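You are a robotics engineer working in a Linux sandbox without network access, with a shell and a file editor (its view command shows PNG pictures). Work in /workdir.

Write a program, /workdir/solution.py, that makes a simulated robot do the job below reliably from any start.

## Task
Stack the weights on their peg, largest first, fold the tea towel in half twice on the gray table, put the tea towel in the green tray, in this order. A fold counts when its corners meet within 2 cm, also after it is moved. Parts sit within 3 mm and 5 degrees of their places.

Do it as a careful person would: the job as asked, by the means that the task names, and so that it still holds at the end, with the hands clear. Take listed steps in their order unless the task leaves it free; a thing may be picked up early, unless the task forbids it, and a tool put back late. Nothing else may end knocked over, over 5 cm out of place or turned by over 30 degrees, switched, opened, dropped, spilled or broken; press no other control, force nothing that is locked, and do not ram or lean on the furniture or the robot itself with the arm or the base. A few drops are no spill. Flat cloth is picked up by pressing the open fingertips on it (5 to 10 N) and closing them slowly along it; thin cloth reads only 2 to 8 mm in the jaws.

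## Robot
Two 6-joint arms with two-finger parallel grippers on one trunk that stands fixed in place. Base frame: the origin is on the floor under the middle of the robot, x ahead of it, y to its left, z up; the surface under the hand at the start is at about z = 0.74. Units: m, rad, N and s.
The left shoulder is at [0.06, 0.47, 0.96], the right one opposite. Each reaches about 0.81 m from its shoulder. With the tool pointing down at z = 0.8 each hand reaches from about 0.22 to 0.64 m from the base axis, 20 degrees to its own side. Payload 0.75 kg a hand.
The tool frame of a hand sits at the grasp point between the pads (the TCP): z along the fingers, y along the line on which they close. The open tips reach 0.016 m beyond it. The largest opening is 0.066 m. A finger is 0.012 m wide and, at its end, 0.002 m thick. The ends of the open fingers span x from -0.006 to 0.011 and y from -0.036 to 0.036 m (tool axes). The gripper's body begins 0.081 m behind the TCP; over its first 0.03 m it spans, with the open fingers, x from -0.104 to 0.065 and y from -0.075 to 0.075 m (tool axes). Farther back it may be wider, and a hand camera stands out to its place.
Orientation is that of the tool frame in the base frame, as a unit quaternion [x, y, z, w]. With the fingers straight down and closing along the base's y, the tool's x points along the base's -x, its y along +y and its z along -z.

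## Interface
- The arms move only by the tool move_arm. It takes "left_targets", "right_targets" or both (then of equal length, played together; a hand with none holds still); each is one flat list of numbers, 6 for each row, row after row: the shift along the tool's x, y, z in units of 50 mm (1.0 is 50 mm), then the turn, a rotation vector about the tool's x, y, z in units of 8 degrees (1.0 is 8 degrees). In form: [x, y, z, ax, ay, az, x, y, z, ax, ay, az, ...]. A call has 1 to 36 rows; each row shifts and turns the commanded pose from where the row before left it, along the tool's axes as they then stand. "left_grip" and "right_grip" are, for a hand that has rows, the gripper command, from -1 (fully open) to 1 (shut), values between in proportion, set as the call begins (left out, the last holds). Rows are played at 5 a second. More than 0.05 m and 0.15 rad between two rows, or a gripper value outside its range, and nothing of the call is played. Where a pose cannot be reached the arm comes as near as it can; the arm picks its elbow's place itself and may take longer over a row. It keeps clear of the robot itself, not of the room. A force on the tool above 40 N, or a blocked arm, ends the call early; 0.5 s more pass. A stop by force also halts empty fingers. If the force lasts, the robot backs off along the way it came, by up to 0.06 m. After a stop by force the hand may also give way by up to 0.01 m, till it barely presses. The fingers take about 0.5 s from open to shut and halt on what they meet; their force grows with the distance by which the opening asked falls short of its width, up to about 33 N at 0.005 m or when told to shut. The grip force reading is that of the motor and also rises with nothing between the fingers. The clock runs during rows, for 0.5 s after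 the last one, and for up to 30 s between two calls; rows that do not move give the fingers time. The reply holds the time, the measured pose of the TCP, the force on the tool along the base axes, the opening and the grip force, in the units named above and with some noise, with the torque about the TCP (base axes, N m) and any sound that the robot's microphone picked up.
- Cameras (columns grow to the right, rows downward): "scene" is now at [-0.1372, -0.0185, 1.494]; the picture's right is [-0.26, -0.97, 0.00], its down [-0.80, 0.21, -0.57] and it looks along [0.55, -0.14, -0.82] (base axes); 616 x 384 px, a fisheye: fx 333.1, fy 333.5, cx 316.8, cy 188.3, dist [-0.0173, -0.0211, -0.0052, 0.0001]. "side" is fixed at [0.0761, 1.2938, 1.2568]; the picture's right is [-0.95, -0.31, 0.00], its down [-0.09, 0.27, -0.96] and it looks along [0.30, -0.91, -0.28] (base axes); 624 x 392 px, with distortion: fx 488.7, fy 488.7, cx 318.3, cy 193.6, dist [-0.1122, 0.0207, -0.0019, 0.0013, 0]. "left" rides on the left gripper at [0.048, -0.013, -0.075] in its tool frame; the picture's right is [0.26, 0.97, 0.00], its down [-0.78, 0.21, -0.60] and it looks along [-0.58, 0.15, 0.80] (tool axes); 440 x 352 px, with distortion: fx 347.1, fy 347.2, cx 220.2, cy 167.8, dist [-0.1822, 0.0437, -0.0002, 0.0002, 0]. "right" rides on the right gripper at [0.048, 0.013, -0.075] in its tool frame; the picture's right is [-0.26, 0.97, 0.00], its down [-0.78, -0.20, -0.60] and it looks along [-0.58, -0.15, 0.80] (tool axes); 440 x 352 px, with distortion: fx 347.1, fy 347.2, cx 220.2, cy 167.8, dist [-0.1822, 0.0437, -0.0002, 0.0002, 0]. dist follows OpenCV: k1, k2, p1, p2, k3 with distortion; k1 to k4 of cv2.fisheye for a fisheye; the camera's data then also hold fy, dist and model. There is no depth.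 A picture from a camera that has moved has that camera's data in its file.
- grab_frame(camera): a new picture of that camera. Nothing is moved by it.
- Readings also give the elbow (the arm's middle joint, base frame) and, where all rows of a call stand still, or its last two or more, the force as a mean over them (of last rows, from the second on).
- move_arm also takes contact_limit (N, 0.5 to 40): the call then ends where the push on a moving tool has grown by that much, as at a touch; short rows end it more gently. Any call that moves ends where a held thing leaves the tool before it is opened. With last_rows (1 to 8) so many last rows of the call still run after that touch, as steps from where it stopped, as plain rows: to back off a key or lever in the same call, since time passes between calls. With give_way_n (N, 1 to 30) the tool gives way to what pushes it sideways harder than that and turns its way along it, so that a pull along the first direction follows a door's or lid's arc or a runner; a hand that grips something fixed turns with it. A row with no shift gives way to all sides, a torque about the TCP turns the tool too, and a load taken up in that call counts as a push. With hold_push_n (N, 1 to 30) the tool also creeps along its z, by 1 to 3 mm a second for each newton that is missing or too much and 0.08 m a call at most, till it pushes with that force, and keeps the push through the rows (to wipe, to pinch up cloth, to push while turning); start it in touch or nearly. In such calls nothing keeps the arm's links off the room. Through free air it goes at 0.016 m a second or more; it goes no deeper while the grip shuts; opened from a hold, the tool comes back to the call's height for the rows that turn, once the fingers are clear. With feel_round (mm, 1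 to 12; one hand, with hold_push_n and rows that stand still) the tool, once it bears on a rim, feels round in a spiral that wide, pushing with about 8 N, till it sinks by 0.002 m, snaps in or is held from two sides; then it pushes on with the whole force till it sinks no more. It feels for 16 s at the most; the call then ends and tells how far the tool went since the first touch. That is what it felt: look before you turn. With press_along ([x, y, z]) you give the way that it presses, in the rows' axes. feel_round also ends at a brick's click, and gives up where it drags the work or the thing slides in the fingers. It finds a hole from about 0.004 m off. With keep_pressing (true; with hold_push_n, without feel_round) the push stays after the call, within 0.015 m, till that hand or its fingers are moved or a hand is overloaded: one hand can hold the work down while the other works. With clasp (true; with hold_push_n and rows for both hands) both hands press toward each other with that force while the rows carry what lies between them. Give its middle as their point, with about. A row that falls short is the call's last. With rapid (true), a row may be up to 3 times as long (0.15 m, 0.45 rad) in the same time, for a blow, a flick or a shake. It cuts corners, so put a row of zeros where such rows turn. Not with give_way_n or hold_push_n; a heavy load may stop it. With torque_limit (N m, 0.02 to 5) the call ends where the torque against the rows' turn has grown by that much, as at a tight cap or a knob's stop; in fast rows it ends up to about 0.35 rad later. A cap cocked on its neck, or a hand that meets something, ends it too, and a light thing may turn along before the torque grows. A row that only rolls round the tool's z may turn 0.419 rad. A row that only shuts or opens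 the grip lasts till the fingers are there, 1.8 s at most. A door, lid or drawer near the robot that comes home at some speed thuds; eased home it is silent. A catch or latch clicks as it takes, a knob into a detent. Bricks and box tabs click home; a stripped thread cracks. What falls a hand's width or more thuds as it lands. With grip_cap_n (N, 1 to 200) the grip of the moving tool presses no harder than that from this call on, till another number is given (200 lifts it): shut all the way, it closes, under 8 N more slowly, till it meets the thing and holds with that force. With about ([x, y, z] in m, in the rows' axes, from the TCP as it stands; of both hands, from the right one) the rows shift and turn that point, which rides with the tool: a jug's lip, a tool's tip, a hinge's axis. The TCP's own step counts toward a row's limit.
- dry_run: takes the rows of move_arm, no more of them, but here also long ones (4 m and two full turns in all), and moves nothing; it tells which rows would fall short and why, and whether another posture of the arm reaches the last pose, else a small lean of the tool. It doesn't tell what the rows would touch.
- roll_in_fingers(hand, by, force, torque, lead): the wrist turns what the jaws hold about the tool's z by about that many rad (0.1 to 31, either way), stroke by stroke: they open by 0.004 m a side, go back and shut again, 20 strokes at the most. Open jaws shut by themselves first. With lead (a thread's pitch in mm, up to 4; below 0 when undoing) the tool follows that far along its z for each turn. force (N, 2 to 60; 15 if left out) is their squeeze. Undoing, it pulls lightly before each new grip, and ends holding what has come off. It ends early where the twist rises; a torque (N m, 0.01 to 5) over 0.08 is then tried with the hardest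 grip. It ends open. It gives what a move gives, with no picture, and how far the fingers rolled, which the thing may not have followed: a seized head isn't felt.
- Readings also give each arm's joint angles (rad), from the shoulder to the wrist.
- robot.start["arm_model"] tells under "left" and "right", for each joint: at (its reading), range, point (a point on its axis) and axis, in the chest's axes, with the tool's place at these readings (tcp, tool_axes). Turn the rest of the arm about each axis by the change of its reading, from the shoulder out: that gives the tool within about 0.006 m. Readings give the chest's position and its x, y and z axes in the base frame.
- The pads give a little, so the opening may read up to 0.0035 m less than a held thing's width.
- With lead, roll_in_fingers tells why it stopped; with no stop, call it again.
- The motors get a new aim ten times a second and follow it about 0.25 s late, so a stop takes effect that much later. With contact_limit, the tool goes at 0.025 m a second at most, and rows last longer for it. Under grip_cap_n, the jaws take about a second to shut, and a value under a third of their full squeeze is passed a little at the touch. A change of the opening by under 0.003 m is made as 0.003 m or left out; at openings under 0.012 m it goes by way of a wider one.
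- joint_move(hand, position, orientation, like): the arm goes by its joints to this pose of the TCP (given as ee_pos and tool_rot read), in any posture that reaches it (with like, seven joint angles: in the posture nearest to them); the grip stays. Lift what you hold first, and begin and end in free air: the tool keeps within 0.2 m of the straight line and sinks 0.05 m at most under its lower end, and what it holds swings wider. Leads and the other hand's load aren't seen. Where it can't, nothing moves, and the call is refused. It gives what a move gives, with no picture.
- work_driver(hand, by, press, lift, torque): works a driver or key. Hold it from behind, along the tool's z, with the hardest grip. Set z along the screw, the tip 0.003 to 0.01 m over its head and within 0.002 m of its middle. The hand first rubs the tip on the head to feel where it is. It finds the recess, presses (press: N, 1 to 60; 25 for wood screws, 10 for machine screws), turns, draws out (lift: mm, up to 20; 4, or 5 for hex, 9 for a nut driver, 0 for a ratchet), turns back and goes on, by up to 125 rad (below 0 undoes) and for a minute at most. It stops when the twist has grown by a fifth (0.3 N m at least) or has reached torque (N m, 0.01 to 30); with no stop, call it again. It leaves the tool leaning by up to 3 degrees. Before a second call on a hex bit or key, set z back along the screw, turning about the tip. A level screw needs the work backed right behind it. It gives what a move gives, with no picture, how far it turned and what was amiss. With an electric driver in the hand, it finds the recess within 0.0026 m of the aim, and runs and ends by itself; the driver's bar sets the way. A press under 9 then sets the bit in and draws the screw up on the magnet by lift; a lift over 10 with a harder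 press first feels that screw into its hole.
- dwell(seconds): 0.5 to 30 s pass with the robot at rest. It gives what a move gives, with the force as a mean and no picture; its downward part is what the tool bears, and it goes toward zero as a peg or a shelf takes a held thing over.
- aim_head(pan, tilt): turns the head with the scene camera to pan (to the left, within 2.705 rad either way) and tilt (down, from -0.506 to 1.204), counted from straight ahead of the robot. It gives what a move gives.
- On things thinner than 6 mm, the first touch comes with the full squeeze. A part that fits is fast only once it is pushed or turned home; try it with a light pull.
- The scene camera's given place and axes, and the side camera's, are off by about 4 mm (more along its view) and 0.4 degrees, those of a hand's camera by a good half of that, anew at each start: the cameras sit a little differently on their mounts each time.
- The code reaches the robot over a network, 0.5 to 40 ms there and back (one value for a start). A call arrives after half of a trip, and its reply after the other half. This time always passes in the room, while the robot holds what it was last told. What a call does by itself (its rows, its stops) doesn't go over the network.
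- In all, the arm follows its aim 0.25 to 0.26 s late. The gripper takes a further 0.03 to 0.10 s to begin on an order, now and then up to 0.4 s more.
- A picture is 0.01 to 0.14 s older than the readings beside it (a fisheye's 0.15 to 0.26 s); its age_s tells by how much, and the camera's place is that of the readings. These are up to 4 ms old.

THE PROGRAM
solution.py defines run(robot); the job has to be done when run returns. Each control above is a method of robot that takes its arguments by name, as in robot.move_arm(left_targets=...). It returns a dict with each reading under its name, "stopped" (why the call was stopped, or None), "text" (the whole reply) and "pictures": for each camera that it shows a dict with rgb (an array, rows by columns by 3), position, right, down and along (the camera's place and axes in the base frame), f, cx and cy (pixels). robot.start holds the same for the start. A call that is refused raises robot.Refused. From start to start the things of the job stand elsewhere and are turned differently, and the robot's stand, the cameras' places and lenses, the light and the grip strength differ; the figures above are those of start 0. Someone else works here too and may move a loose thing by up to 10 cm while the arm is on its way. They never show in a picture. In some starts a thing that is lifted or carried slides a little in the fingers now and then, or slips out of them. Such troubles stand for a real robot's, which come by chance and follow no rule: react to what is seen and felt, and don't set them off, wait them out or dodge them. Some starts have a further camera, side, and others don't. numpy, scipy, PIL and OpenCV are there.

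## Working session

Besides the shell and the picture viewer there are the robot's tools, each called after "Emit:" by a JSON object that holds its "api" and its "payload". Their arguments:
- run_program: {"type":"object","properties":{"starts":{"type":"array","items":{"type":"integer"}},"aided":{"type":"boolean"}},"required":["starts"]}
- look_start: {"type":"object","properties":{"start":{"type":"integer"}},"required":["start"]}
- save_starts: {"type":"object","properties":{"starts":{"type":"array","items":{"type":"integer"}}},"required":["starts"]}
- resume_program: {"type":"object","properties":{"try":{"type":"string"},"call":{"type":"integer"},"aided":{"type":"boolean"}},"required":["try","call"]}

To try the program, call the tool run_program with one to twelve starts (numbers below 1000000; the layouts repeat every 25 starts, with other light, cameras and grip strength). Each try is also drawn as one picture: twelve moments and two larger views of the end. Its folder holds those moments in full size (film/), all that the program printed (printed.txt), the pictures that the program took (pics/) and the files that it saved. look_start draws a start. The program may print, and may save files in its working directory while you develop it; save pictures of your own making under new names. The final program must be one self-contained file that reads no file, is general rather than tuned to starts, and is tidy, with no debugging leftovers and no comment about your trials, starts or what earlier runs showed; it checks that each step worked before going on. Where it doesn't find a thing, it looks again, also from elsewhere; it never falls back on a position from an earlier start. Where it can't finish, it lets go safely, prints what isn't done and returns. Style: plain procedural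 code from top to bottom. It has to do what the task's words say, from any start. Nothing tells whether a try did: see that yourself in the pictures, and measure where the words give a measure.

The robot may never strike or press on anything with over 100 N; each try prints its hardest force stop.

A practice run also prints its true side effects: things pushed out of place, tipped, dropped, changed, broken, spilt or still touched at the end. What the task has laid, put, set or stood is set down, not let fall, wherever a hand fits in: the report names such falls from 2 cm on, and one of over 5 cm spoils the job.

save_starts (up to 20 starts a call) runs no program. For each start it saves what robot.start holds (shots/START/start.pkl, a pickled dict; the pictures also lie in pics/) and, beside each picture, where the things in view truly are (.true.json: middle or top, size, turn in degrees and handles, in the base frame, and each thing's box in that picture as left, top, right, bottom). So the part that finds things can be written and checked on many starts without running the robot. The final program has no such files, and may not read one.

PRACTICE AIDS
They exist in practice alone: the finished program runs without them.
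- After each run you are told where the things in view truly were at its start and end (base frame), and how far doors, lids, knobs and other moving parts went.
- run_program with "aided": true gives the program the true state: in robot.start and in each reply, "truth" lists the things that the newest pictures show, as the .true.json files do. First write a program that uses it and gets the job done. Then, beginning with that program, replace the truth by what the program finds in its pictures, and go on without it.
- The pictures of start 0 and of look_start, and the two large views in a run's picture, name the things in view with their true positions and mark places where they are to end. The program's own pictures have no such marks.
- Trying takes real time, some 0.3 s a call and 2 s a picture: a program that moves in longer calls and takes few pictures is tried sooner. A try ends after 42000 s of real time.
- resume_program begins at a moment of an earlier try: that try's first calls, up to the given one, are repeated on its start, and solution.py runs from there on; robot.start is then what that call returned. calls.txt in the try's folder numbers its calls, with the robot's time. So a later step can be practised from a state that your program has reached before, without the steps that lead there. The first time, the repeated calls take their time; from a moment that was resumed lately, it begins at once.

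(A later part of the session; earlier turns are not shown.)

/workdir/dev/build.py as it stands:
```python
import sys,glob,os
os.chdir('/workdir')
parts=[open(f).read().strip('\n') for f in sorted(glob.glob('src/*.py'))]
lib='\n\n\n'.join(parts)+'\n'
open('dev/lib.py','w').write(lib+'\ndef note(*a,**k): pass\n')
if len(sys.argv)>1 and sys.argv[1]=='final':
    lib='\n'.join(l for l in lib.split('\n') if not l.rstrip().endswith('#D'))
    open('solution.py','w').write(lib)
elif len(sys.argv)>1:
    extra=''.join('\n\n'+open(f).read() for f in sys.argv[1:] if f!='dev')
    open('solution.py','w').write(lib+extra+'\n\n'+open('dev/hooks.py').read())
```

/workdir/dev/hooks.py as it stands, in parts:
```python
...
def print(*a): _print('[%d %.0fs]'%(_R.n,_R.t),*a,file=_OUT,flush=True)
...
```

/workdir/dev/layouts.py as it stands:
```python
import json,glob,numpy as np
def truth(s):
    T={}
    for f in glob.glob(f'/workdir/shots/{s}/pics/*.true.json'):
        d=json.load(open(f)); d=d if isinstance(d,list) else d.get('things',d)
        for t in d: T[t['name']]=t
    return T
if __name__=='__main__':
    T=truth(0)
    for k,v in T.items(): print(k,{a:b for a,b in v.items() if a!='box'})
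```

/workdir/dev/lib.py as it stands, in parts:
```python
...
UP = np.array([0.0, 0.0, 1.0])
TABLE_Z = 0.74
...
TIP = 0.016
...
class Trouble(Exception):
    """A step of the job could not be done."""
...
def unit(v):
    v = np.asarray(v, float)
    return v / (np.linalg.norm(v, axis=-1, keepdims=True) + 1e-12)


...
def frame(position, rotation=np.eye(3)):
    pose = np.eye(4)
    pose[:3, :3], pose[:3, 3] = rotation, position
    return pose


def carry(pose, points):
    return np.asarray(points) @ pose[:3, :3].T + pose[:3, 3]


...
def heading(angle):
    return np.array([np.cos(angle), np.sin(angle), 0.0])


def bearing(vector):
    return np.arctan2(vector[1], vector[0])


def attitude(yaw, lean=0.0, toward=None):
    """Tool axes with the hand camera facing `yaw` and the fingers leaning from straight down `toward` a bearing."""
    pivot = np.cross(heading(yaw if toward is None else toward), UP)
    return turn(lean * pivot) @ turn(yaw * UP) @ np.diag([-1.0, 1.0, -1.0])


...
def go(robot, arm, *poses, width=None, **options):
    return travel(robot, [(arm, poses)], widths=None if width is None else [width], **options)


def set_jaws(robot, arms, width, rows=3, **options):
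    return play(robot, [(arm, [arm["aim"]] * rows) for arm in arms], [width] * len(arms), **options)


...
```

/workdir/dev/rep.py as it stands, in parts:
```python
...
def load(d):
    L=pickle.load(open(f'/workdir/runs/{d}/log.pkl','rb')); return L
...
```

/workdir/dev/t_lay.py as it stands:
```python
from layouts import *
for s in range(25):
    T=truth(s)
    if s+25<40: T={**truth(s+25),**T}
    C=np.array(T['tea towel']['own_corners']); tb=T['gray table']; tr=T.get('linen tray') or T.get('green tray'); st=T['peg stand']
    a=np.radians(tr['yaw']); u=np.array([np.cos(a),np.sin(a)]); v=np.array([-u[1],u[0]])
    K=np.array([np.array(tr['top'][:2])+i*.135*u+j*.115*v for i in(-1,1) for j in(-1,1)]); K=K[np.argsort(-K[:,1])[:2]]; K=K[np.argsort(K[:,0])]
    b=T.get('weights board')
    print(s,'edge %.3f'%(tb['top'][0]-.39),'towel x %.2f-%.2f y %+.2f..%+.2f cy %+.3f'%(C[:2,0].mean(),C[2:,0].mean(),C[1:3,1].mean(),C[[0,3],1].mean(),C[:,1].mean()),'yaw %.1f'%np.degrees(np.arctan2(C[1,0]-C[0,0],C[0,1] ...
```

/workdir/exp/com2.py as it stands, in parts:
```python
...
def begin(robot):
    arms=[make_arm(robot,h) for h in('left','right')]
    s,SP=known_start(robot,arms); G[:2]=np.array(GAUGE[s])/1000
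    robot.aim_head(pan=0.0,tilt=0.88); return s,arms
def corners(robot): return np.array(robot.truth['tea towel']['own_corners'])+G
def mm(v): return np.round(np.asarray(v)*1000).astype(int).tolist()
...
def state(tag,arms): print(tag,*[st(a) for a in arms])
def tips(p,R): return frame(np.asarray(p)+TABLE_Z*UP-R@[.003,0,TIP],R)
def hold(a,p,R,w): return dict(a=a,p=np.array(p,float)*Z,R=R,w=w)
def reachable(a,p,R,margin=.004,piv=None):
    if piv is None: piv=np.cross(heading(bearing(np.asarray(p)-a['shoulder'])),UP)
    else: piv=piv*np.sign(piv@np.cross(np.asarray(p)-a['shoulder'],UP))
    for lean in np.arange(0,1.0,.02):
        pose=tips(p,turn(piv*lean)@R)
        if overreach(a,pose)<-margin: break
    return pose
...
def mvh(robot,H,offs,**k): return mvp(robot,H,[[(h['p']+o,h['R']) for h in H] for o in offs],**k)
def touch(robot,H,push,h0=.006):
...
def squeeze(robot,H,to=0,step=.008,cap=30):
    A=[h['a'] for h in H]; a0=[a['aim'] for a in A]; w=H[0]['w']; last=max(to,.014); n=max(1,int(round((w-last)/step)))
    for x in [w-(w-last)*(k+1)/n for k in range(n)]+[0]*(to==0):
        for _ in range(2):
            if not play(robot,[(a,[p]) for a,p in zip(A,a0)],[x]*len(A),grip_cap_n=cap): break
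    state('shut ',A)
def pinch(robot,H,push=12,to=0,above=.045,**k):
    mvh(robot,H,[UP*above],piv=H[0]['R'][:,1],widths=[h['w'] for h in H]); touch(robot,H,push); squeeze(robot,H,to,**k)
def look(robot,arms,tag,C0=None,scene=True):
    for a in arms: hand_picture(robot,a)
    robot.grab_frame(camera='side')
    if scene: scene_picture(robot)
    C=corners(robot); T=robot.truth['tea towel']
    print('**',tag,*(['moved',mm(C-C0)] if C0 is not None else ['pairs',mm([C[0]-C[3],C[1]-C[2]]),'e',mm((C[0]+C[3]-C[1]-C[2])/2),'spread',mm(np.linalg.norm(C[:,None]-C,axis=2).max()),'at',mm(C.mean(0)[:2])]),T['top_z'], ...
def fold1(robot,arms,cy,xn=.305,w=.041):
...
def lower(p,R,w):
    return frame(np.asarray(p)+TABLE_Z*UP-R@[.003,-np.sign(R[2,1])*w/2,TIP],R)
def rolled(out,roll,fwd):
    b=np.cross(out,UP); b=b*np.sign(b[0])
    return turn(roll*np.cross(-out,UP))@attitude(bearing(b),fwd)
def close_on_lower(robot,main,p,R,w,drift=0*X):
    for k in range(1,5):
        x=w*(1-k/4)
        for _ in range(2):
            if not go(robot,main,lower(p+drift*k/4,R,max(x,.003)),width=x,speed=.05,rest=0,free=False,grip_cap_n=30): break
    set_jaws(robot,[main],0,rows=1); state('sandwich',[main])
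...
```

```bash
cd /workdir; cat src/35_scene.py src/40_calib.py; cat dev/hooks.py dev/rep.py dev/tags.py; cut -c1-200 exp/known.py
```

```text
# ---------------------------------------------------------------- the table as the head camera sees it

def greenness(rgb):
    return (rgb[..., 1] - np.maximum(rgb[..., 0], 0.5 * (rgb[..., 0] + rgb[..., 2]))) / (rgb[..., 1] + 0.1)


def table_grid(low, high, cell, z=TABLE_Z + 0.002):
    x, y = np.meshgrid(np.arange(low[0], high[0], cell), np.arange(low[1], high[1], cell), indexing="ij")
    return np.stack([x, y, np.full_like(x, z)], -1)


def disc(size):
    return cv2.getStructuringElement(cv2.MORPH_ELLIPSE, (size, size))


def opened(mask, size):
    return cv2.morphologyEx(mask.astype(np.uint8), cv2.MORPH_OPEN, disc(size)) > 0


def closed(mask, size):
    return cv2.morphologyEx(mask.astype(np.uint8), cv2.MORPH_CLOSE, disc(size)) > 0


def grown(mask, size):
    return cv2.dilate(mask.astype(np.uint8), disc(size)) > 0


def largest(mask):
    count, labels, stats, _ = cv2.connectedComponentsWithStats(mask.astype(np.uint8))
    return labels == (1 + np.argmax(stats[1:, 4]) if count > 1 else -1)


def rectangle(points):
    """Middle, unit axes and half lengths of the tightest rectangle; the long side comes first."""
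    corners = cv2.boxPoints(cv2.minAreaRect((points[:, :2] * 1000).astype(np.float32))) / 1000
    corners = np.c_[corners, np.full(4, points[0, 2])]
    sides = sorted([corners[1] - corners[0], corners[2] - corners[1]], key=np.linalg.norm, reverse=True)
    return dict(middle=corners.mean(0), axes=unit(sides), half=np.linalg.norm(sides, axis=1) / 2)


def balanced(rgb):
    """The picture without its colour cast, scaled so that the table and the towel are about 1."""
    rgb = rgb.astype(np.float32)
    flat = cv2.blur(rgb, (5, 5))[::4, ::4].reshape(-1, 3)
    tint = np.ptp(flat, axis=1) / (flat.max(1) + 1)
    pale = flat[tint < max(0.22, np.percentile(tint, 5))]
    return rgb / np.maximum(np.median(pale[pale.min(1) >= 0.75 * np.percentile(pale.min(1), 97)], axis=0), 1)


def overview(picture, z=TABLE_Z + 0.002):
    grid = table_grid((0.12, -0.85), (1.0, 0.7), 0.002, z)
    return grid, sample(balanced(picture["rgb"]), project(picture, grid))


def find_tray(picture):
    """The tray's footprint is green both at the height of its foot and at that of its rim."""
    grid, foot = overview(picture, TABLE_Z)
    rim = overview(picture, TABLE_Z + TRAY_HEIGHT)[1]
    mask = largest(opened(closed(greenness(foot) > 0.15, 3) & closed(greenness(rim) > 0.15, 3), 17))
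    return rectangle(grid[mask]) if mask.sum() * 0.002 ** 2 > 0.03 else None


def find_stripes(picture):
    """Points on the towel's green stripes."""
    grid, view = overview(picture)
    green = greenness(view)
    solid = grown(opened(closed(green > 0.15, 3), 17), 13)
    pale = cv2.blur((view.min(2) > 0.6).astype(np.float32), (21, 21)) > 0.35
    stripes = (cv2.GaussianBlur(green, (0, 0), 1.5) > 0.07) & pale & ~solid
    return grid[stripes & largest(grown(stripes, 21))]


def find_flat_towel(picture):
    stripes = find_stripes(picture)
    towel = rectangle(stripes) if len(stripes) > 500 else None
    return towel if towel and towel["half"][1] > 0.1 else None
# ---------------------------------------------------------------- calibration of arms and cameras

def finger_mask(picture):
    """The robot's own black parts in a picture, with a margin."""
    rgb = cv2.GaussianBlur(picture["rgb"], (0, 0), 1.0).astype(np.float32)
    level = np.percentile(rgb.max(2), 90)
    dark = (rgb.max(2) < 0.33 * level) & (np.ptp(rgb, axis=2) < 0.3 * rgb.max(2) + 4)
    dark = cv2.morphologyEx(dark.astype(np.uint8), cv2.MORPH_OPEN, np.ones((3, 3)))
    _, labels, stats, _ = cv2.connectedComponentsWithStats(dark)
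    return cv2.dilate(dark * (stats[labels, 4] > 2500), np.ones((7, 7))) > 0


def stripe_equations(pictures, towel, blur):
    """Normal equations for the shifts and turns of all cameras that make their views of the stripes agree."""
    cell = min(0.003, 0.75 * blur)
    extent = towel["half"] @ np.abs(towel["axes"]) + 2 * blur
    grid = table_grid(towel["middle"] - extent, towel["middle"] + extent, cell)
    inside = (np.abs((grid - towel["middle"]) @ towel["axes"].T) < towel["half"] + blur - 0.006).all(2)
    stride = max(1, int(1.5 * blur / cell))
    points = grid[::stride, ::stride].reshape(-1, 3)
    layers = []
    for picture in pictures:
        view = sample(picture["stripes"], project(picture, grid))
        view[~inside, 0] = 0
        green, seen = cv2.split(cv2.GaussianBlur(view, (0, 0), blur / cell))
        green /= np.maximum(seen, 0.1)
        layers.append([part[::stride, ::stride].ravel() for part in (green, seen > 0.93, *np.gradient(green, cell))])
    green, seen, along_x, along_y = np.transpose(layers, (1, 0, 2))
    used = (seen.sum(0) >= 2) & ((green * seen).max(0) > 0.04)
    used &= (np.abs((points - towel["middle"]) @ towel["axes"].T) < towel["half"] - 0.012).all(1)
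    green, seen, points = green[:, used], seen[:, used], points[used]
    miss = (green - (green * seen).sum(0) / seen.sum(0)) * seen
    blocks = []
    for k, picture in enumerate(pictures):
        ray = points - picture["pose"][:3, 3]
        gx, gy = along_x[k, used], along_y[k, used]
        slope = np.c_[gx, gy, -(gx * ray[:, 0] + gy * ray[:, 1]) / ray[:, 2]]
        blocks.append(-np.c_[slope, np.cross(ray, slope)] * seen[k][:, None])
    shared = np.hstack(blocks) / np.sqrt(seen.sum(0))[:, None]
    matrix = -shared.T @ shared
    for k, block in enumerate(blocks):
        matrix[6 * k:6 * k + 6, 6 * k:6 * k + 6] += block.T @ block
    noise = 8 * (miss ** 2).sum() / seen.sum()
    misfit = np.sqrt((miss ** 2).sum(1) / ((green ** 2 * seen).sum(1) + 1))
    return matrix / noise, -np.concatenate([block.T @ m for block, m in zip(blocks, miss)]) / noise, misfit


def expected_pose(picture, arms, errors):
    if "q" not in picture:
        return reported_pose(picture)
    k = [arm["hand"] for arm in arms].index(picture["hand"])
    own = errors[14 * k:14 * k + 14]
    return true_pose(arms[k], picture["q"], own) @ camera_mount(arms[k], own)


def gap(a, b):
    return np.r_[a[:3, 3] - b[:3, 3], cv2.Rodrigues(a[:3, :3] @ b[:3, :3].T)[0].ravel()]


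def fingertip_offset(arm, pictures):
    """How far the hand camera sits off its given place, judged by where it sees the corners of the open fingertips."""
    gray = cv2.GaussianBlur(np.percentile([p["rgb"].mean(2) for p in pictures], 65, axis=0).astype(np.float32), (0, 0), 0.7)
    corners, seen = FINGER_CORNER * [[1, -1, 1], [1, 1, 1]], []
    for corner in corners:
        guess, beyond = project(pictures[0], [corner, corner * [1, 0.98, 1] + [0.001, 0, 0.001]], arm["given_mount"])
        window = guess + np.stack(np.meshgrid(*[np.arange(-26, 26, 0.25)] * 2), -1)
        shade = sample(gray, window)
        finger = window[largest(shade < np.percentile(shade, [3, 85]).mean())]
        reach = finger @ unit(beyond - guess)
        seen.append(finger[reach > reach.max() - 0.5].mean(0))
    return least_squares(lambda by: (project(pictures[0], corners, shifted(arm["given_mount"], by)) - seen).ravel(),
                         np.zeros(3), x_scale=0.001).x


def error_prior(arm, pictures):
    """Equations, scaled to unit noise, for what is known of an arm's errors before it has looked at the towel."""
    spread = np.r_[0.03, 0.02, 0.03, 0.06, 0.04, 0.06, [0.0002] * 3, [0.003] * 3, 0.005, 0.005]
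    rows = [np.diag(1 / spread)] + [np.c_[forward(arm, p["q"])[1][:3], np.zeros((3, 8))] / 0.007 for p in pictures]
    values = np.zeros(sum(map(len, rows)))
    values[6:9] = fingertip_offset(arm, pictures) / spread[6:9]
    return np.vstack(rows), values


def stripe_crossings(picture):
    """Pixels of the small pale squares that the double stripes enclose where they cross."""
    green, free = cv2.split(picture["stripes"])
    count, labels, stats, middles = cv2.connectedComponentsWithStats((green < 0.5).astype(np.uint8), connectivity=4)
    found = []
    for k in range(1, count):
        x, y, wide, high, area = stats[k]
        if 8 < area < 900 and min(x, y) > 3 and x + wide < labels.shape[1] - 3 and y + high < labels.shape[0] - 3:
            size = np.ptp(on_level(picture, np.argwhere(labels == k)[:, ::-1], TABLE_Z), axis=0)[:2]
            if 0.003 < size.min() and size.max() < 0.013 and free[labels == k].all():
                found.append(middles[k])
    return found


def rough_errors(arm, pictures, towel, rows, values):
    """A first estimate of an arm's errors: each crossing of the stripes has to lie in one place in all its pictures."""
    sightings = []
    for picture in pictures:
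        for pixel in stripe_crossings(picture):
            place = towel["axes"] @ (on_level(picture, pixel, TABLE_Z)[0] - towel["middle"])
            if np.abs(np.abs(place) - towel["half"] + 0.045).max() < 0.08:
                sightings.append((picture["q"], rays(picture, pixel, np.eye(4))[0], (place > 0) @ [1, 2]))
    if len(sightings) < 8:
        raise Trouble("the hand cameras do not see the towel's stripes")
    corner = np.array([k for _, _, k in sightings])
    average = (corner[:, None] == corner) / np.bincount(corner)[corner]

    def misses(errors):
        poses = np.array([true_pose(arm, q, errors) @ camera_mount(arm, errors) for q, _, _ in sightings])
        ways = np.array([pose[:3, :3] @ ray for pose, (_, ray, _) in zip(poses, sightings)])
        places = poses[:, :2, 3] + ways[:, :2] * ((TABLE_Z + 0.002 - poses[:, 2, 3]) / ways[:, 2])[:, None]
        return np.r_[(places - average @ places).ravel() / 0.0015, rows @ errors - values]

    return least_squares(misses, np.zeros(14), x_scale=0.01, loss="soft_l1", f_scale=2.0).x


def fit_errors(arms, pictures, towel):
    """Find the arms' joint offsets and all cameras' true poses from pictures of the flat towel. Returns their misfits."""
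    for picture in pictures:
        free = ~finger_mask(picture)
        green = greenness(balanced(picture["rgb"]))
        green = np.clip((green - 0.04) / 0.27, 0, 1)
        picture["stripes"] = np.dstack([green * free, free]).astype(np.float32)
    own = [[p for p in pictures if p.get("hand") == arm["hand"]] for arm in arms]
    priors = [error_prior(arm, views) for arm, views in zip(arms, own)]
    errors = np.concatenate([rough_errors(arm, views, towel, *prior) for arm, views, prior in zip(arms, own, priors)])
    known, values = block_diag(*[rows for rows, _ in priors]), np.concatenate([values for _, values in priors])
    n = 6 * len(pictures)
    for picture in pictures:
        picture["pose"] = expected_pose(picture, arms, errors)
    for blur in (0.016, 0.016, 0.012, 0.008, 0.008, 0.005, 0.003, 0.003, 0.002, 0.002):
        matrix, vector = np.zeros((n + len(errors),) * 2), np.zeros(n + len(errors))
        towel = find_flat_towel(pictures[0]) or towel
        matrix[:n, :n], vector[:n], misfit = stripe_equations(pictures, towel, blur)
        matrix[n:, n:], vector[n:] = known.T @ known, known.T @ (values - known @ errors)
        for k, picture in enumerate(pictures):
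            expected = expected_pose(picture, arms, errors)
            rows = np.zeros((6, len(vector)))
            rows[:, 6 * k:6 * k + 6] = np.eye(6)
            rows[:, n:] = np.transpose([gap(expected, expected_pose(picture, arms, errors + step)) / 1e-4
                                        for step in 1e-4 * np.eye(len(errors))])
            slack = np.repeat([0.0004, 0.002] if "q" in picture else [0.005, 0.008], 3)
            matrix += rows.T @ (rows / slack[:, None] ** 2)
            vector += rows.T @ (gap(expected, picture["pose"]) / slack ** 2)
        step = np.linalg.solve(matrix, vector)
        errors = errors + step[n:]
        for picture, move in zip(pictures, step[:n].reshape(-1, 6)):
            picture["pose"] = frame(picture["pose"][:3, 3] + move[:3], turn(move[3:]) @ picture["pose"][:3, :3])
    for k, arm in enumerate(arms):
        arm["errors"] = errors[14 * k:14 * k + 14]
        arm["pose"] = true_pose(arm, arm["q"])
    return misfit


def calibration_tour(robot, arms, towel):
    """Picture the towel's corners with both hands, from many sides."""
    views = [(-0.12, 0.17, 0.27, 0.0, -0.25, 0.0), (-0.11, 0.18, 0.15, -1.0, -0.35, 0.0), (-0.14, 0.21, 0.15, 0.0, 0.0, 0.35),
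             (-0.12, 0.18, 0.15, 1.0, -0.1, 0.0), (-0.11, 0.17, 0.15, 2.2, -0.45, 0.0), (0.08, 0.19, 0.15, 2.4, -0.45, 0.0),
             (0.06, 0.17, 0.15, 1.4, -0.1, 0.0), (0.0, 0.17, 0.15, 0.5, 0.25, 0.0), (0.06, 0.2, 0.15, -0.9, -0.15, 0.0),
             (0.04, 0.18, 0.15, 0.0, 0.0, -0.35), (-0.03, 0.17, 0.27, 0.3, 0.0, 0.0)]
    pictures = []
    for ahead, aside, height, yaw, lean, roll in views:
        routes = []
        for arm, side in zip(arms, (1, -1)):
            place = towel["middle"] + [ahead, side * aside, height]
            facing = bearing(place - arm["shoulder"]) + side * yaw
            routes.append((arm, [drawn_in(arm, frame(place, turn(heading(facing) * roll * side) @ attitude(facing, lean)))]))
        travel(robot, routes, rest=2)
        pictures += [hand_picture(robot, arm) for arm in arms]
    return pictures
# ---- dev hooks
import pickle as _pk, traceback as _tb, time as _time
_LOG=[]
_OUT=open('out.txt','w'); _print=print
def print(*a): _print('[%d %.0fs]'%(_R.n,_R.t),*a,file=_OUT,flush=True)
def note(tag,**kw):
    import copy
    _LOG.append(('note',tag,copy.deepcopy(kw)))
class _Rob:
    def __init__(s,r): s._r=r; s.start=r.start; s.Refused=r.Refused; s.n=0; s.t=0; s.truth={t['name']:t for t in r.start.get('truth',[])}
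    def __getattr__(s,n):
        def f(**kw):
            r=getattr(s._r,n)(**kw); s.n+=1; s.last=r
            s.t=r.get('time_s',s.t)
            s.truth.update({t['name']:t for t in r.get('truth',[])})
            _LOG.append((n,kw,r))
            if r.get('stopped'): print('   [call %d stopped: %s]'%(s.n,r['stopped']))
            for k in r:
                if 'sound' in k or 'heard' in k or 'reach' in k: print('   [call %d %s: %s]'%(s.n,k,r[k]))
            return r
        return f
_run=run
def run(robot):
    global _R
    np.set_printoptions(suppress=True,linewidth=200,precision=4)
    _LOG.append(('start',{},robot.start)); t0=_time.time(); _R=_Rob(robot)
    try: _run(_R)
    except Exception: print(_tb.format_exc()); _print(_tb.format_exc()[-400:])
    _pk.dump(_LOG,open('log.pkl','wb'))
    print('real %.0f s, cpu %.0f s'%(_time.time()-t0,_time.process_time()))
import sys,pickle,types,glob
sys.path.insert(0,'/workdir/dev')
from lib import *
import lib
from mont import mont
np.set_printoptions(suppress=True,linewidth=200,precision=4)
def load(d):
    L=pickle.load(open(f'/workdir/runs/{d}/log.pkl','rb')); return L
def pics(L,arms=None):
    rob=types.SimpleNamespace(start=L[0][2])
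    arms=arms or [make_arm(rob,h) for h in('left','right')]
    out=[];T={t['name']:t for t in L[0][2].get('truth',[])};c=0
    for n,kw,r in L[1:]:
        if n=='note': continue
        c+=1
        T={**T,**{t['name']:t for t in r.get('truth',[])}}
        if 'left_ee_pos' in r: last=r
        if n=='grab_frame':
            rob.grab_frame=lambda camera:r
            if kw['camera'] in('scene','side'):
                p=dict(r['pictures'][kw['camera']]); p['pose']=reported_pose(p); p['hand']=kw['camera']
            else:
                a=arms[kw['camera']=='right']; take_reading(a,last); p=hand_picture(rob,a)
            p['T']=T; p['call']=c; out.append(p)
    return arms,out
def bgr(p): return cv2.cvtColor(p['rgb'] if isinstance(p,dict) else p,cv2.COLOR_RGB2BGR)
def dots(im,px,col=(0,255,0),s=1,r=12):
    for a in np.reshape(px,(-1,2)):
        if np.abs(a).max()<2000: cv2.circle(im,tuple((((a+.5)*s-.5)*16).astype(int)),r,col,-1,cv2.LINE_AA,4)
import sys,re
from rep import *
# tags.py RUN starts tags(regex) cams cols scale
import os; os.path.exists("/workdir/view/a.png") and os.remove("/workdir/view/a.png")
run,starts,pat,cams,cols,scale=sys.argv[1:7]; ims=[];lb=[]
for s in starts.split(','):
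    r=f'{run}_start{s}'; arms,P=pics(load(r))
    for l in open(f'/workdir/runs/{r}/out.txt'):
        m=re.match(r'\[(\d+) \d+s\] \*\* (\S+)',l)
        if m and re.fullmatch(pat,m[2]) and (len(sys.argv)<8 or int(sys.argv[7])<=int(m[1])<=int(sys.argv[8])):
            for cam in cams.split(','):
                Q=[p for p in P if p['hand']==cam and int(m[1])-4<p['call']<=int(m[1])]
                if not Q: continue
                p=Q[-1]; im=bgr(p); T=p['T']['tea towel']; c=np.mean(T['corners'],0); c[2]=(T['top_z']+.76)/2; px=project(p,[c])[0]
                if cam in('side','scene'):
                    k=int(p['f']*.5/np.linalg.norm(c-p['pose'][:3,3])); im=cv2.resize(cv2.getRectSubPix(im,(k,int(k*.8)),(float(px[0]),float(px[1]))),(440,352),interpolation=cv2.INTER_CUBIC)
                im=np.clip(im*(235/np.percentile(im,98)),0,255).astype(np.uint8)
                ims.append(im); lb.append(f'{s} {m[2]} {cam} {p["call"]}')
print(len(ims)); mont(ims,int(cols),'/workdir/view/a.png',float(scale),lb)
_KNOWN={0: {'key': [0.38, 0.279, 1.092, 0.352, -0.037, 1.0], 'E': [0.027349, 0.004524, -0.006002, -0.062846, -0.01574, -0.037786, 0.000901, 0.001426, -0.000503, -0.002894, -0.002077, 0.002957, -0.0007
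def known_start(robot,arms):
    key=np.r_[robot.start['left_ee_pos'],robot.start['right_ee_pos']]
    s=min(_KNOWN,key=lambda s:np.abs(key-_KNOWN[s]['key']).sum())
    for k,a in enumerate(arms):
        a['errors']=np.array(_KNOWN[s]['E'][14*k:14*k+14]); a['pose']=true_pose(a,a['q'])
    return s,np.array(_KNOWN[s]['P'])
```

```bash
cd /workdir/dev; python3 t_lay.py; cat ../runs/018_start7/out.txt | cut -c1-220; ls ../runs/018_start7 ../runs/018_start7/film
```

```text
0 edge 0.242 towel x 0.32-0.64 y -0.23..+0.21 cy -0.013 yaw 0.1 stand [0.59 0.28] 0 tray [ 0.49 -0.43] -11 [[0.4, -0.28], [0.63, -0.32]] board [0.44 0.34]
1 edge 0.242 towel x 0.31-0.63 y -0.17..+0.27 cy +0.050 yaw 0.3 stand [0.58 0.3 ] 0 tray [ 0.49 -0.33] -7 [[0.39, -0.19], [0.62, -0.21]] board [0.45 0.4 ]
2 edge 0.292 towel x 0.40-0.71 y -0.24..+0.21 cy -0.015 yaw 0.1 stand [0.67 0.37] 11 tray [ 0.64 -0.42] -9 [[0.55, -0.27], [0.78, -0.31]] board [0.5  0.34]
3 edge 0.242 towel x 0.28-0.60 y -0.22..+0.22 cy -0.002 yaw 1.9 stand [0.63 0.34] 13 tray [ 0.57 -0.41] 12 [[0.43, -0.3], [0.65, -0.25]] board [0.47 0.34]
4 edge 0.242 towel x 0.32-0.64 y -0.29..+0.16 cy -0.065 yaw 0.6 stand [0.6  0.24] 0 tray [ 0.56 -0.48] 7 [[0.43, -0.36], [0.66, -0.33]] board [0.47 0.28]
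5 edge 0.292 towel x 0.36-0.68 y -0.27..+0.17 cy -0.050 yaw 0.3 stand [0.64 0.27] 0 tray [ 0.6  -0.49] 6 [[0.47, -0.37], [0.7, -0.34]] board None
6 edge 0.242 towel x 0.31-0.63 y -0.17..+0.27 cy +0.051 yaw 0.4 stand [0.62 0.31] 10 tray [ 0.58 -0.36] -18 [[0.51, -0.19], [0.73, -0.26]] board [0.44 0.39]
7 edge 0.242 towel x 0.31-0.63 y -0.12..+0.32 cy +0.101 yaw 0.3 stand [0.61 0.4 ] 11 tray [ 0.49 -0.31] -19 [[0.43, -0.14], [0.65, -0.22]] board [0.45 0.44]
8 edge 0.242 towel x 0.31-0.63 y -0.17..+0.27 cy +0.050 yaw 0.3 stand [0.6  0.28] 8 tray [ 0.59 -0.37] 22 [[0.44, -0.29], [0.65, -0.21]] board [0.45 0.4 ]
9 edge 0.242 towel x 0.32-0.63 y -0.23..+0.21 cy -0.010 yaw 1.2 stand [0.32 0.41] 0 tray [ 0.59 -0.41] 24 [[0.43, -0.33], [0.64, -0.24]] board [0.45 0.34]
10 edge 0.242 towel x 0.31-0.63 y -0.22..+0.22 cy +0.000 yaw 0.3 stand [0.62 0.24] 10 tray [ 0.61 -0.43] -12 [[0.53, -0.28], [0.75, -0.32]] board [0.45 0.34]
11 edge 0.192 towel x 0.26-0.58 y -0.17..+0.27 cy +0.051 yaw 0.4 stand [0.39 0.31] 0 tray [ 0.44 -0.37] 16 [[0.29, -0.27], [0.51, -0.21]] board [0.4 0.4]
12 edge 0.292 towel x 0.36-0.68 y -0.17..+0.27 cy +0.050 yaw 0.3 stand [0.65 0.34] 11 tray [ 0.62 -0.37] -13 [[0.53, -0.22], [0.76, -0.27]] board [0.48 0.39]
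13 edge 0.192 towel x 0.26-0.58 y -0.32..+0.12 cy -0.099 yaw 0.4 stand [0.38 0.3 ] 0 tray [ 0.48 -0.54] 23 [[0.33, -0.46], [0.54, -0.37]] board [0.41 0.23]
14 edge 0.242 towel x 0.31-0.63 y -0.22..+0.22 cy +0.000 yaw 0.3 stand [0.63 0.26] 12 tray [ 0.61 -0.42] 25 [[0.44, -0.35], [0.65, -0.25]] board [0.47 0.35]
15 edge 0.192 towel x 0.26-0.58 y -0.22..+0.22 cy +0.000 yaw 0.3 stand [0.54 0.23] 9 tray [ 0.44 -0.4 ] -12 [[0.35, -0.25], [0.58, -0.3]] board [0.42 0.34]
16 edge 0.242 towel x 0.31-0.63 y -0.22..+0.22 cy +0.001 yaw 0.4 stand [0.62 0.34] 12 tray [ 0.6  -0.42] -3 [[0.49, -0.28], [0.72, -0.29]] board [0.45 0.34]
17 edge 0.242 towel x 0.34-0.66 y -0.23..+0.21 cy -0.012 yaw 1.2 stand [0.62 0.41] 10 tray [ 0.53 -0.41] -10 [[0.44, -0.26], [0.67, -0.3]] board [0.45 0.34]
18 edge 0.242 towel x 0.31-0.63 y -0.22..+0.22 cy +0.001 yaw 0.4 stand [0.62 0.4 ] 12 tray [ 0.52 -0.4 ] 4 [[0.4, -0.27], [0.63, -0.26]] board [0.45 0.34]
19 edge 0.242 towel x 0.30-0.61 y -0.19..+0.26 cy +0.035 yaw 0.4 stand [0.6  0.33] 0 tray [ 0.51 -0.34] -2 [[0.4, -0.2], [0.63, -0.2]] board [0.47 0.39]
20 edge 0.242 towel x 0.34-0.66 y -0.22..+0.22 cy -0.001 yaw 1.7 stand [0.61 0.31] 12 tray [ 0.56 -0.44] -6 [[0.46, -0.3], [0.69, -0.32]] board [0.45 0.34]
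21 edge 0.242 towel x 0.31-0.63 y -0.22..+0.22 cy +0.001 yaw 0.4 stand [0.59 0.29] 0 tray [ 0.51 -0.42] -3 [[0.4, -0.28], [0.63, -0.29]] board [0.46 0.34]
22 edge 0.292 towel x 0.36-0.68 y -0.17..+0.27 cy +0.050 yaw 0.3 stand [0.6  0.31] 0 tray [ 0.56 -0.39] -16 [[0.49, -0.23], [0.71, -0.29]] board [0.5 0.4]
23 edge 0.242 towel x 0.31-0.63 y -0.22..+0.22 cy +0.001 yaw 0.4 stand [0.55 0.24] 9 tray [ 0.56 -0.44] 25 [[0.4, -0.36], [0.61, -0.27]] board [0.45 0.34]
24 edge 0.242 towel x 0.31-0.62 y -0.34..+0.11 cy -0.117 yaw 0.1 stand [0.59 0.31] 0 tray [ 0.55 -0.55] 0 [[0.44, -0.42], [0.67, -0.42]] board [0.45 0.24]
[5 10s] press2 l [466.9 288.4   0.7] t-0.7,-11.1 w41.2 F[ 2.5  0.3 12.2] | r [470.7 -89.4   3.6] t0.3,-11.6 w41.2 F[ 4.5  2.5 12.1] |
[9 19s] shut  l [465.9 288.7   0.6] t-0.8,-11.1 w4.3 F[ 1.8  0.2 16. ] | r [470.2 -89.5   3.6] t0.3,-11.6 w4.7 F[ 1.7  1.2 12.6] |
[12 19s] ** pinch1 moved [[16, -1, 0], [19, -1, 0], [-21, 1, 0], [-25, 0, 0]] 0.756 0.91 [4.3, 4.7]
[22 32s] ** fold1 pairs [[-6, 13, 0], [-7, 13, 1]] e [-1, 443, -1] spread 456 at [312, -90] 0.776 0.5 [65.7, 66.0]
[26 37s] press2 l [377.5 113.1  -0. ] t-0.6,0.4 w66.0 F[-0.3 -0.7 10.1] |
[30 42s] shut  l [377.5 114.6  -0.4] t-0.8,0.5 w30.4 F[ 0.3  0.  15.3] |
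[33 42s] ** arch moved [[19, 5, 0], [-3, 6, 0], [-3, 6, 0], [19, 4, 0]] 0.776 0.47 [30.4, 66.0]
[35 48s] ready l [383.7 129.8  15.1] t-37.3,-12.8 w44.6 F[-1.9  2.6  2.4] |
[38 48s] ** arch moved [[8, 5, 0], [-3, 6, 0], [-3, 6, 0], [9, 4, 0]] 0.776 0.49 [44.6, 66.0]
[39 50s] in l [384.   93.6  15.1] t-37.3,-12.6 w44.6 F[-1.8  1.9  2.9] |
[42 50s] ** in moved [[11, 2, 0], [-3, 6, 0], [-3, 6, 0], [9, 1, 0]] 0.776 0.49 [44.6, 66.0]
[48 56s] sandwich l [383.3 108.3   6.7] t-37.5,-12.8 w2.5 F[-0.2 -0.3  3.4] |
[50 56s] ** shut moved [[7, 6, 2], [-3, 6, 0], [-3, 6, 0], [5, 3, 2]] 0.776 0.5 [2.5]
[55 60s] ** up pairs [[-16, -6, 18], [-8, 16, 2]] e [23, 301, 245] spread 398 at [310, 84] 1.0 0.34 [2.2, 66.0]
[60 62s] ** up2 pairs [[-16, -5, 18], [-8, 16, 2]] e [19, 299, 244] spread 396 at [311, 116] 0.999 0.34 [2.2, 66.0]
[65 65s] ** half pairs [[-9, -5, 15], [-8, 16, 2]] e [8, 80, 103] spread 141 at [305, 7] 0.856 0.28 [2.2, 66.0]
[66 68s] down l [374.6 -12.   14.1] t0.1,-17.0 w2.2 F[-2.5  5.6  1. ] |
[70 68s] ** down pairs [[-8, -6, 16], [-8, 15, 2]] e [4, 6, 28] spread 39 at [303, -31] 0.779 0.26 [2.2, 66.0]
[76 71s] ** fold2 pairs [[-5, -20, -2], [-8, 16, 2]] e [4, -8, 3] spread 26 at [303, -37] 0.764 0.27 [66.0, 66.0]
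[80 79s] press2 l [374.3 -13.4   4.4] t-0.3,-34.6 w66.0 F[ 0.4 -0.3  8.9] |
[83 84s] shut  l [374.2 -13.1   4.2] t-0.3,-34.4 w44.3 F[-1.6  1.7 12.6] |
[84 85s] ready r [372.5 -32.1  21.3] t37.8,-6.5 w45.0 F[-2.1 -2.5  2.3] |
[87 85s] ** arch moved [[3, 1, -2], [4, 0, -1], [3, 2, 0], [13, -1, 1]] 0.764 0.25 [44.3, 45.0]
[88 88s] in r [376.8   3.4  20.6] t37.7,-6.6 w45.3 F[-2.7 -4.5  1.9] |
[91 88s] ** in moved [[6, -1, 7], [5, -3, -1], [16, 2, 0], [14, -3, 2]] 0.764 0.25 [44.3, 45.3]
[99 98s] sandwich r [373.8  -9.3   9.4] t38.0,-6.4 w2.8 F[0.5 1.7 2.8] |
[101 98s] ** shut moved [[-3, 7, 12], [0, 3, -1], [3, 4, 0], [-2, 5, 2]] 0.765 0.26 [2.8]
[106 102s] ** gate pairs [[-2, -17, 5], [-5, 12, 1]] e [178, -179, 52] spread 269 at [394, -122] 0.81 0.35 [62.0, 2.8]
[111 105s] ** over pairs [[-9, -14, 3], [3, 12, 2]] e [111, -275, 36] spread 309 at [375, -156] 0.81 0.33 [62.0, 2.8]
[115 108s] ** in pairs [[-9, -11, 10], [5, -26, -3]] e [55, -346, 13] spread 368 at [365, -220] 0.79 0.35 [2.8]
[121 113s] ** tray pairs [[-9, -16, 0], [3, -27, 0]] e [50, -353, 6] spread 377 at [364, -224] 0.788 0.37 [62.0, 19.8]
[121 113s] real 674 s, cpu 3 s
../runs/018_start7:
calls.txt
film
film.png
log.pkl
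out.txt
pics
printed.txt
solution.py

../runs/018_start7/film:
00_0s.png
01_11s.png
02_25s.png
03_32s.png
04_44s.png
05_60s.png
06_65s.png
07_77s.png
08_88s.png
09_102s.png
10_108s.png
11_113s.png
```

```bash
cd /workdir/dev; python3 tags.py 018 7 'fold1|arch|in|shut|up|half|down|fold2' scene,left 4 0.8 0 77
```

```text
14
```

View /workdir/view/a.png

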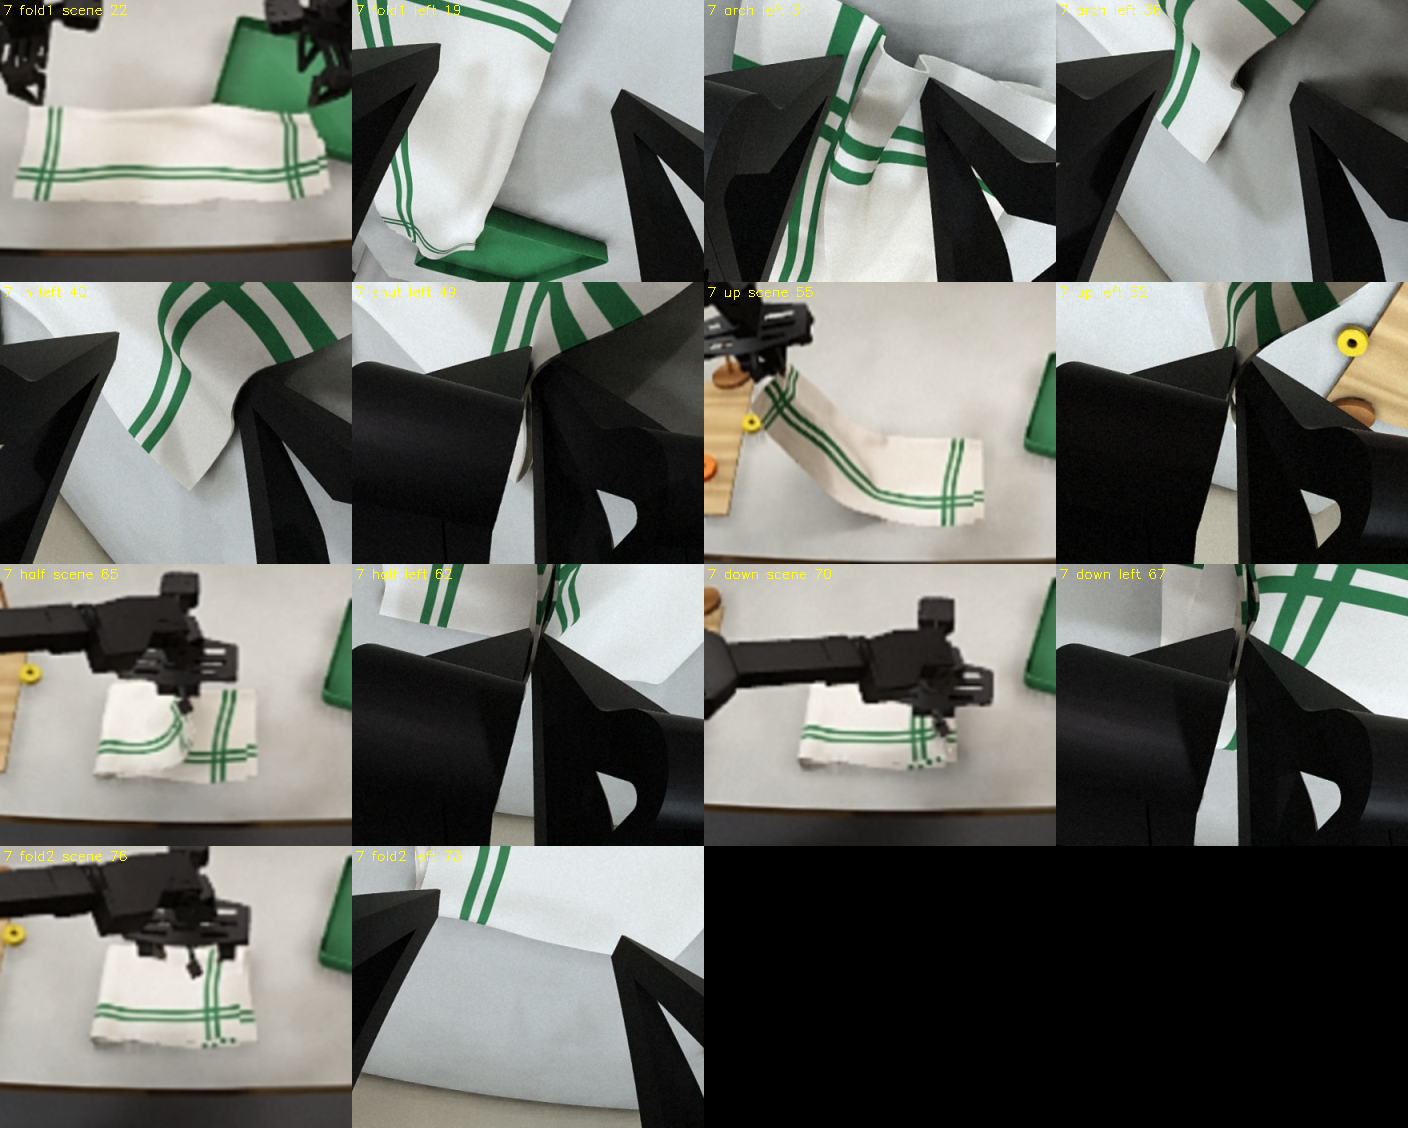

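```bash
cd /workdir
cat > exp/com3.py <<'EOF'
def tray_of(robot):
    tr=robot.truth['linen tray']; u=heading(np.radians(tr['yaw'])); 
    if abs(u[1])<.7: u=np.cross(u,UP)
    u=u*-np.sign(u[1]); return np.array(tr['top'])*Z+G,u,np.cross(UP,u)
def tray_left(robot,x0,x1):
    M,u,n=tray_of(robot); P=np.array([M+u*a+n*b for a in np.linspace(-.135,.135,55) for b in np.linspace(-.115,.115,47)])
    P=P[(P[:,0]>x0)&(P[:,0]<x1)]; return P[:,1].max() if len(P) else -1
def tipz(a): return carry(a['pose'],[.003,0,TIP])[2]-TABLE_Z
def fold2(robot,arms,v,depth,fwd,to,inset=.012,over=.008):
    L,main=arms; mine,other=[1,2],[0,3]; C0=corners(robot); C=C0*Z
    out=unit(C[mine].mean(0)-C[other].mean(0)); b=np.cross(UP,out)
    go(robot,L,frame([.3,.42,.97],attitude(-np.pi/2,.6)))
    E=C[mine].mean(0)+b*v
    H=[hold(main,E-out*(.009+inset),attitude(bearing(-out),0),.066)]; pinch(robot,H,10,to=to,above=.06); z=UP*(tipz(main)+.003)
    look(robot,[main],'gather',C0,False); mvh(robot,H,[UP*.06],speed=.08)
    R=rolled(out,.72,fwd); w=.045; f=depth+.009; d=R[:,2]*Z; d=d/(d@-out)
    go(robot,main,lower(E-d*.025+UP*.03,R,w),lower(E-d*.016+z,R,w),speed=.1,width=w,free=False); state('ready',[main]); look(robot,[main],'arch',C0,False)
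    go(robot,main,lower(E+d*f+z,R,w),speed=.04,free=False); state('in',[main]); look(robot,[main],'in',C0,False)
    close_on_lower(robot,main,E+d*f+z+UP*.003,R,w); look(robot,[main],'shut',C0,False)
    if main['width']<.0006: raise Trouble('missed 2')
    def mv(*ws,speed=.1,o=out,**k): return go(robot,main,*[tips(p,rolled(o,r,fwd)) for p,r in ws],speed=speed,**k)
    v=v+(d*f)@b; yT=max(.035,tray_left(robot,.2,C[:,0].mean()+.17)+.245)
    p=carry(main['pose'],[.003,0,TIP])*Z; top=np.array([p[0],yT-.28,.24])
    mv((p+UP*.03,.72),(p+UP*.1,.45),(top,.15)); look(robot,[main],'up')
    T=(corners(robot)*Z)[other].mean(0)
    if T[1]>yT+.003: top=top+Y*(yT-T[1]); mv((top,.15)); look(robot,[main],'up2')
    T=(corners(robot)*Z)[other].mean(0); out=unit(top*Z-(T+b*v)); b=np.cross(UP,out); P=T+b*v+out*(f+over)
    mv(*[(P+out*d+UP*z,0) for d,z in((.2,.205),(.13,.15),(.07,.09))],o=out); look(robot,arms,'half')
    T=(corners(robot)*Z)[other].mean(0); P=T+b*v+out*(f+over)
    mv((P+out*.015+UP*.03+z,0),(P+UP*.009+z,0),o=out,speed=.07); state('down',[main]); print('P',mm(P)); look(robot,arms,'down')
    set_jaws(robot,[main],.066,rows=1); mv((P+UP*.06,0),(P+UP*.1+out*.05,0),o=out); look(robot,arms,'fold2')
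    return out,z
def transfer(robot,arms,out,z,kind,fwd=.4):
    L,Rr=arms; C0=corners(robot); C=C0*Z; b=np.cross(UP,out); E=C.mean(0)+b*.075+out*.212
    if kind=='rolled':
        r0=.6; R=rolled(out,r0,fwd); w=.05
        go(robot,Rr,lower(E+UP*.07,R,w),lower(E+out*.02+UP*.03,R,w),lower(E+out*.012+z,R,w),speed=.1,width=w,free=False); look(robot,[Rr],'t-ready',C0,False)
        go(robot,Rr,lower(E-out*.012+z,R,w),speed=.04,free=False); look(robot,[Rr],'t-in',C0,False); close_on_lower(robot,Rr,E-out*.012+z+UP*.001,R,w,-out*.012)
    else:
        r0=0; H=[hold(Rr,E-out*.013,rolled(out,0,fwd),.056)]; mvh(robot,H,[UP*.06],widths=[.056]); touch(robot,H,5,.012); look(robot,[Rr],'t-in',C0,False); squeeze(robot,H)
    look(robot,[Rr],'t-shut',None,False)
    if Rr['width']<.0006: raise Trouble('missed 3')
    def tv(*ws,speed=.08): go(robot,Rr,*[reachable(Rr,q+UP*h,rolled(unit(o),r,fwd),piv=unit(o)) for q,h,o,r in ws],speed=speed)
    p=carry(Rr['pose'],[.003,0,TIP])*Z
    tv((p+UP*.03,0,out,r0),(p-out*.01,.12,out,r0/2),(p-out*.05,.26,out,0)); look(robot,arms,'t-up')
    M,u,n=tray_of(robot)
    tv((M-u*.16,.26,u,0),(M-u*.16,.215,u,0)); look(robot,arms,'t-gate')
    tv((M-u*.11,.205,u,0),(M-u*.04,.15,u,.1),(M+u*.03,.10,u,.25)); look(robot,arms,'t-over')
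    tv((M+u*.07,.065,u,.4),(M+u*.085,.035,u,.4),(M+u*.088,.014+z[2],u,.3)); look(robot,[Rr],'t-down')
    set_jaws(robot,[Rr],.025,rows=1); tv((M+u*.10,.035,u,.3),(M+u*.11,.08,u,.3),(M,.17,u,0)); look(robot,arms,'tray')
    C=corners(robot)-M; print('** intray',mm(np.c_[C@u,C@n,C[:,2]-.744]))
EOF
cat > exp/cloth12.py <<'EOF'
def run(robot):
    s,arms=begin(robot); L,Rr=arms
    v,depth,fwd,to,kind={0:(.065,.015,.3,.03,'rolled'),2:(.065,.015,.3,.03,'top'),5:(.055,.015,.3,.03,'rolled'),7:(.065,.015,.3,.03,'top'),8:(.065,.01,.3,.03,'rolled'),9:(.065,.015,.15,.03,'top'),
      10:(.065,.015,.3,.022,'rolled'),13:(.065,.015,.15,.03,'rolled'),15:(.075,.015,.3,.03,'top'),24:(.065,.015,.3,.038,'top')}[s]
    edge={2:.292,5:.292,13:.192,15:.192}.get(s,.242); xn=max(edge+.02,.28)
    cy=max(corners(robot)[:,1].mean()-.03,tray_left(robot,xn,xn+.13)+.23+.06)
    fold1(robot,arms,cy,xn)
    out,z=fold2(robot,arms,v,depth,fwd,to)
    transfer(robot,arms,out,z,kind)
EOF
python3 dev/build.py exp/known.py exp/com2.py exp/com3.py exp/cloth12.py; python3 - <<'EOF'
import pickle
L=pickle.load(open('/workdir/runs/018_start7/log.pkl','rb'))
for t in L[0][2]['truth']:
    if 'tray' in t['name']: print(t)
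EOF
```

```text
{'name': 'linen tray', 'top': [0.494, -0.308, 0.744], 'size': [0.264, 0.224], 'yaw': -109.0}
```

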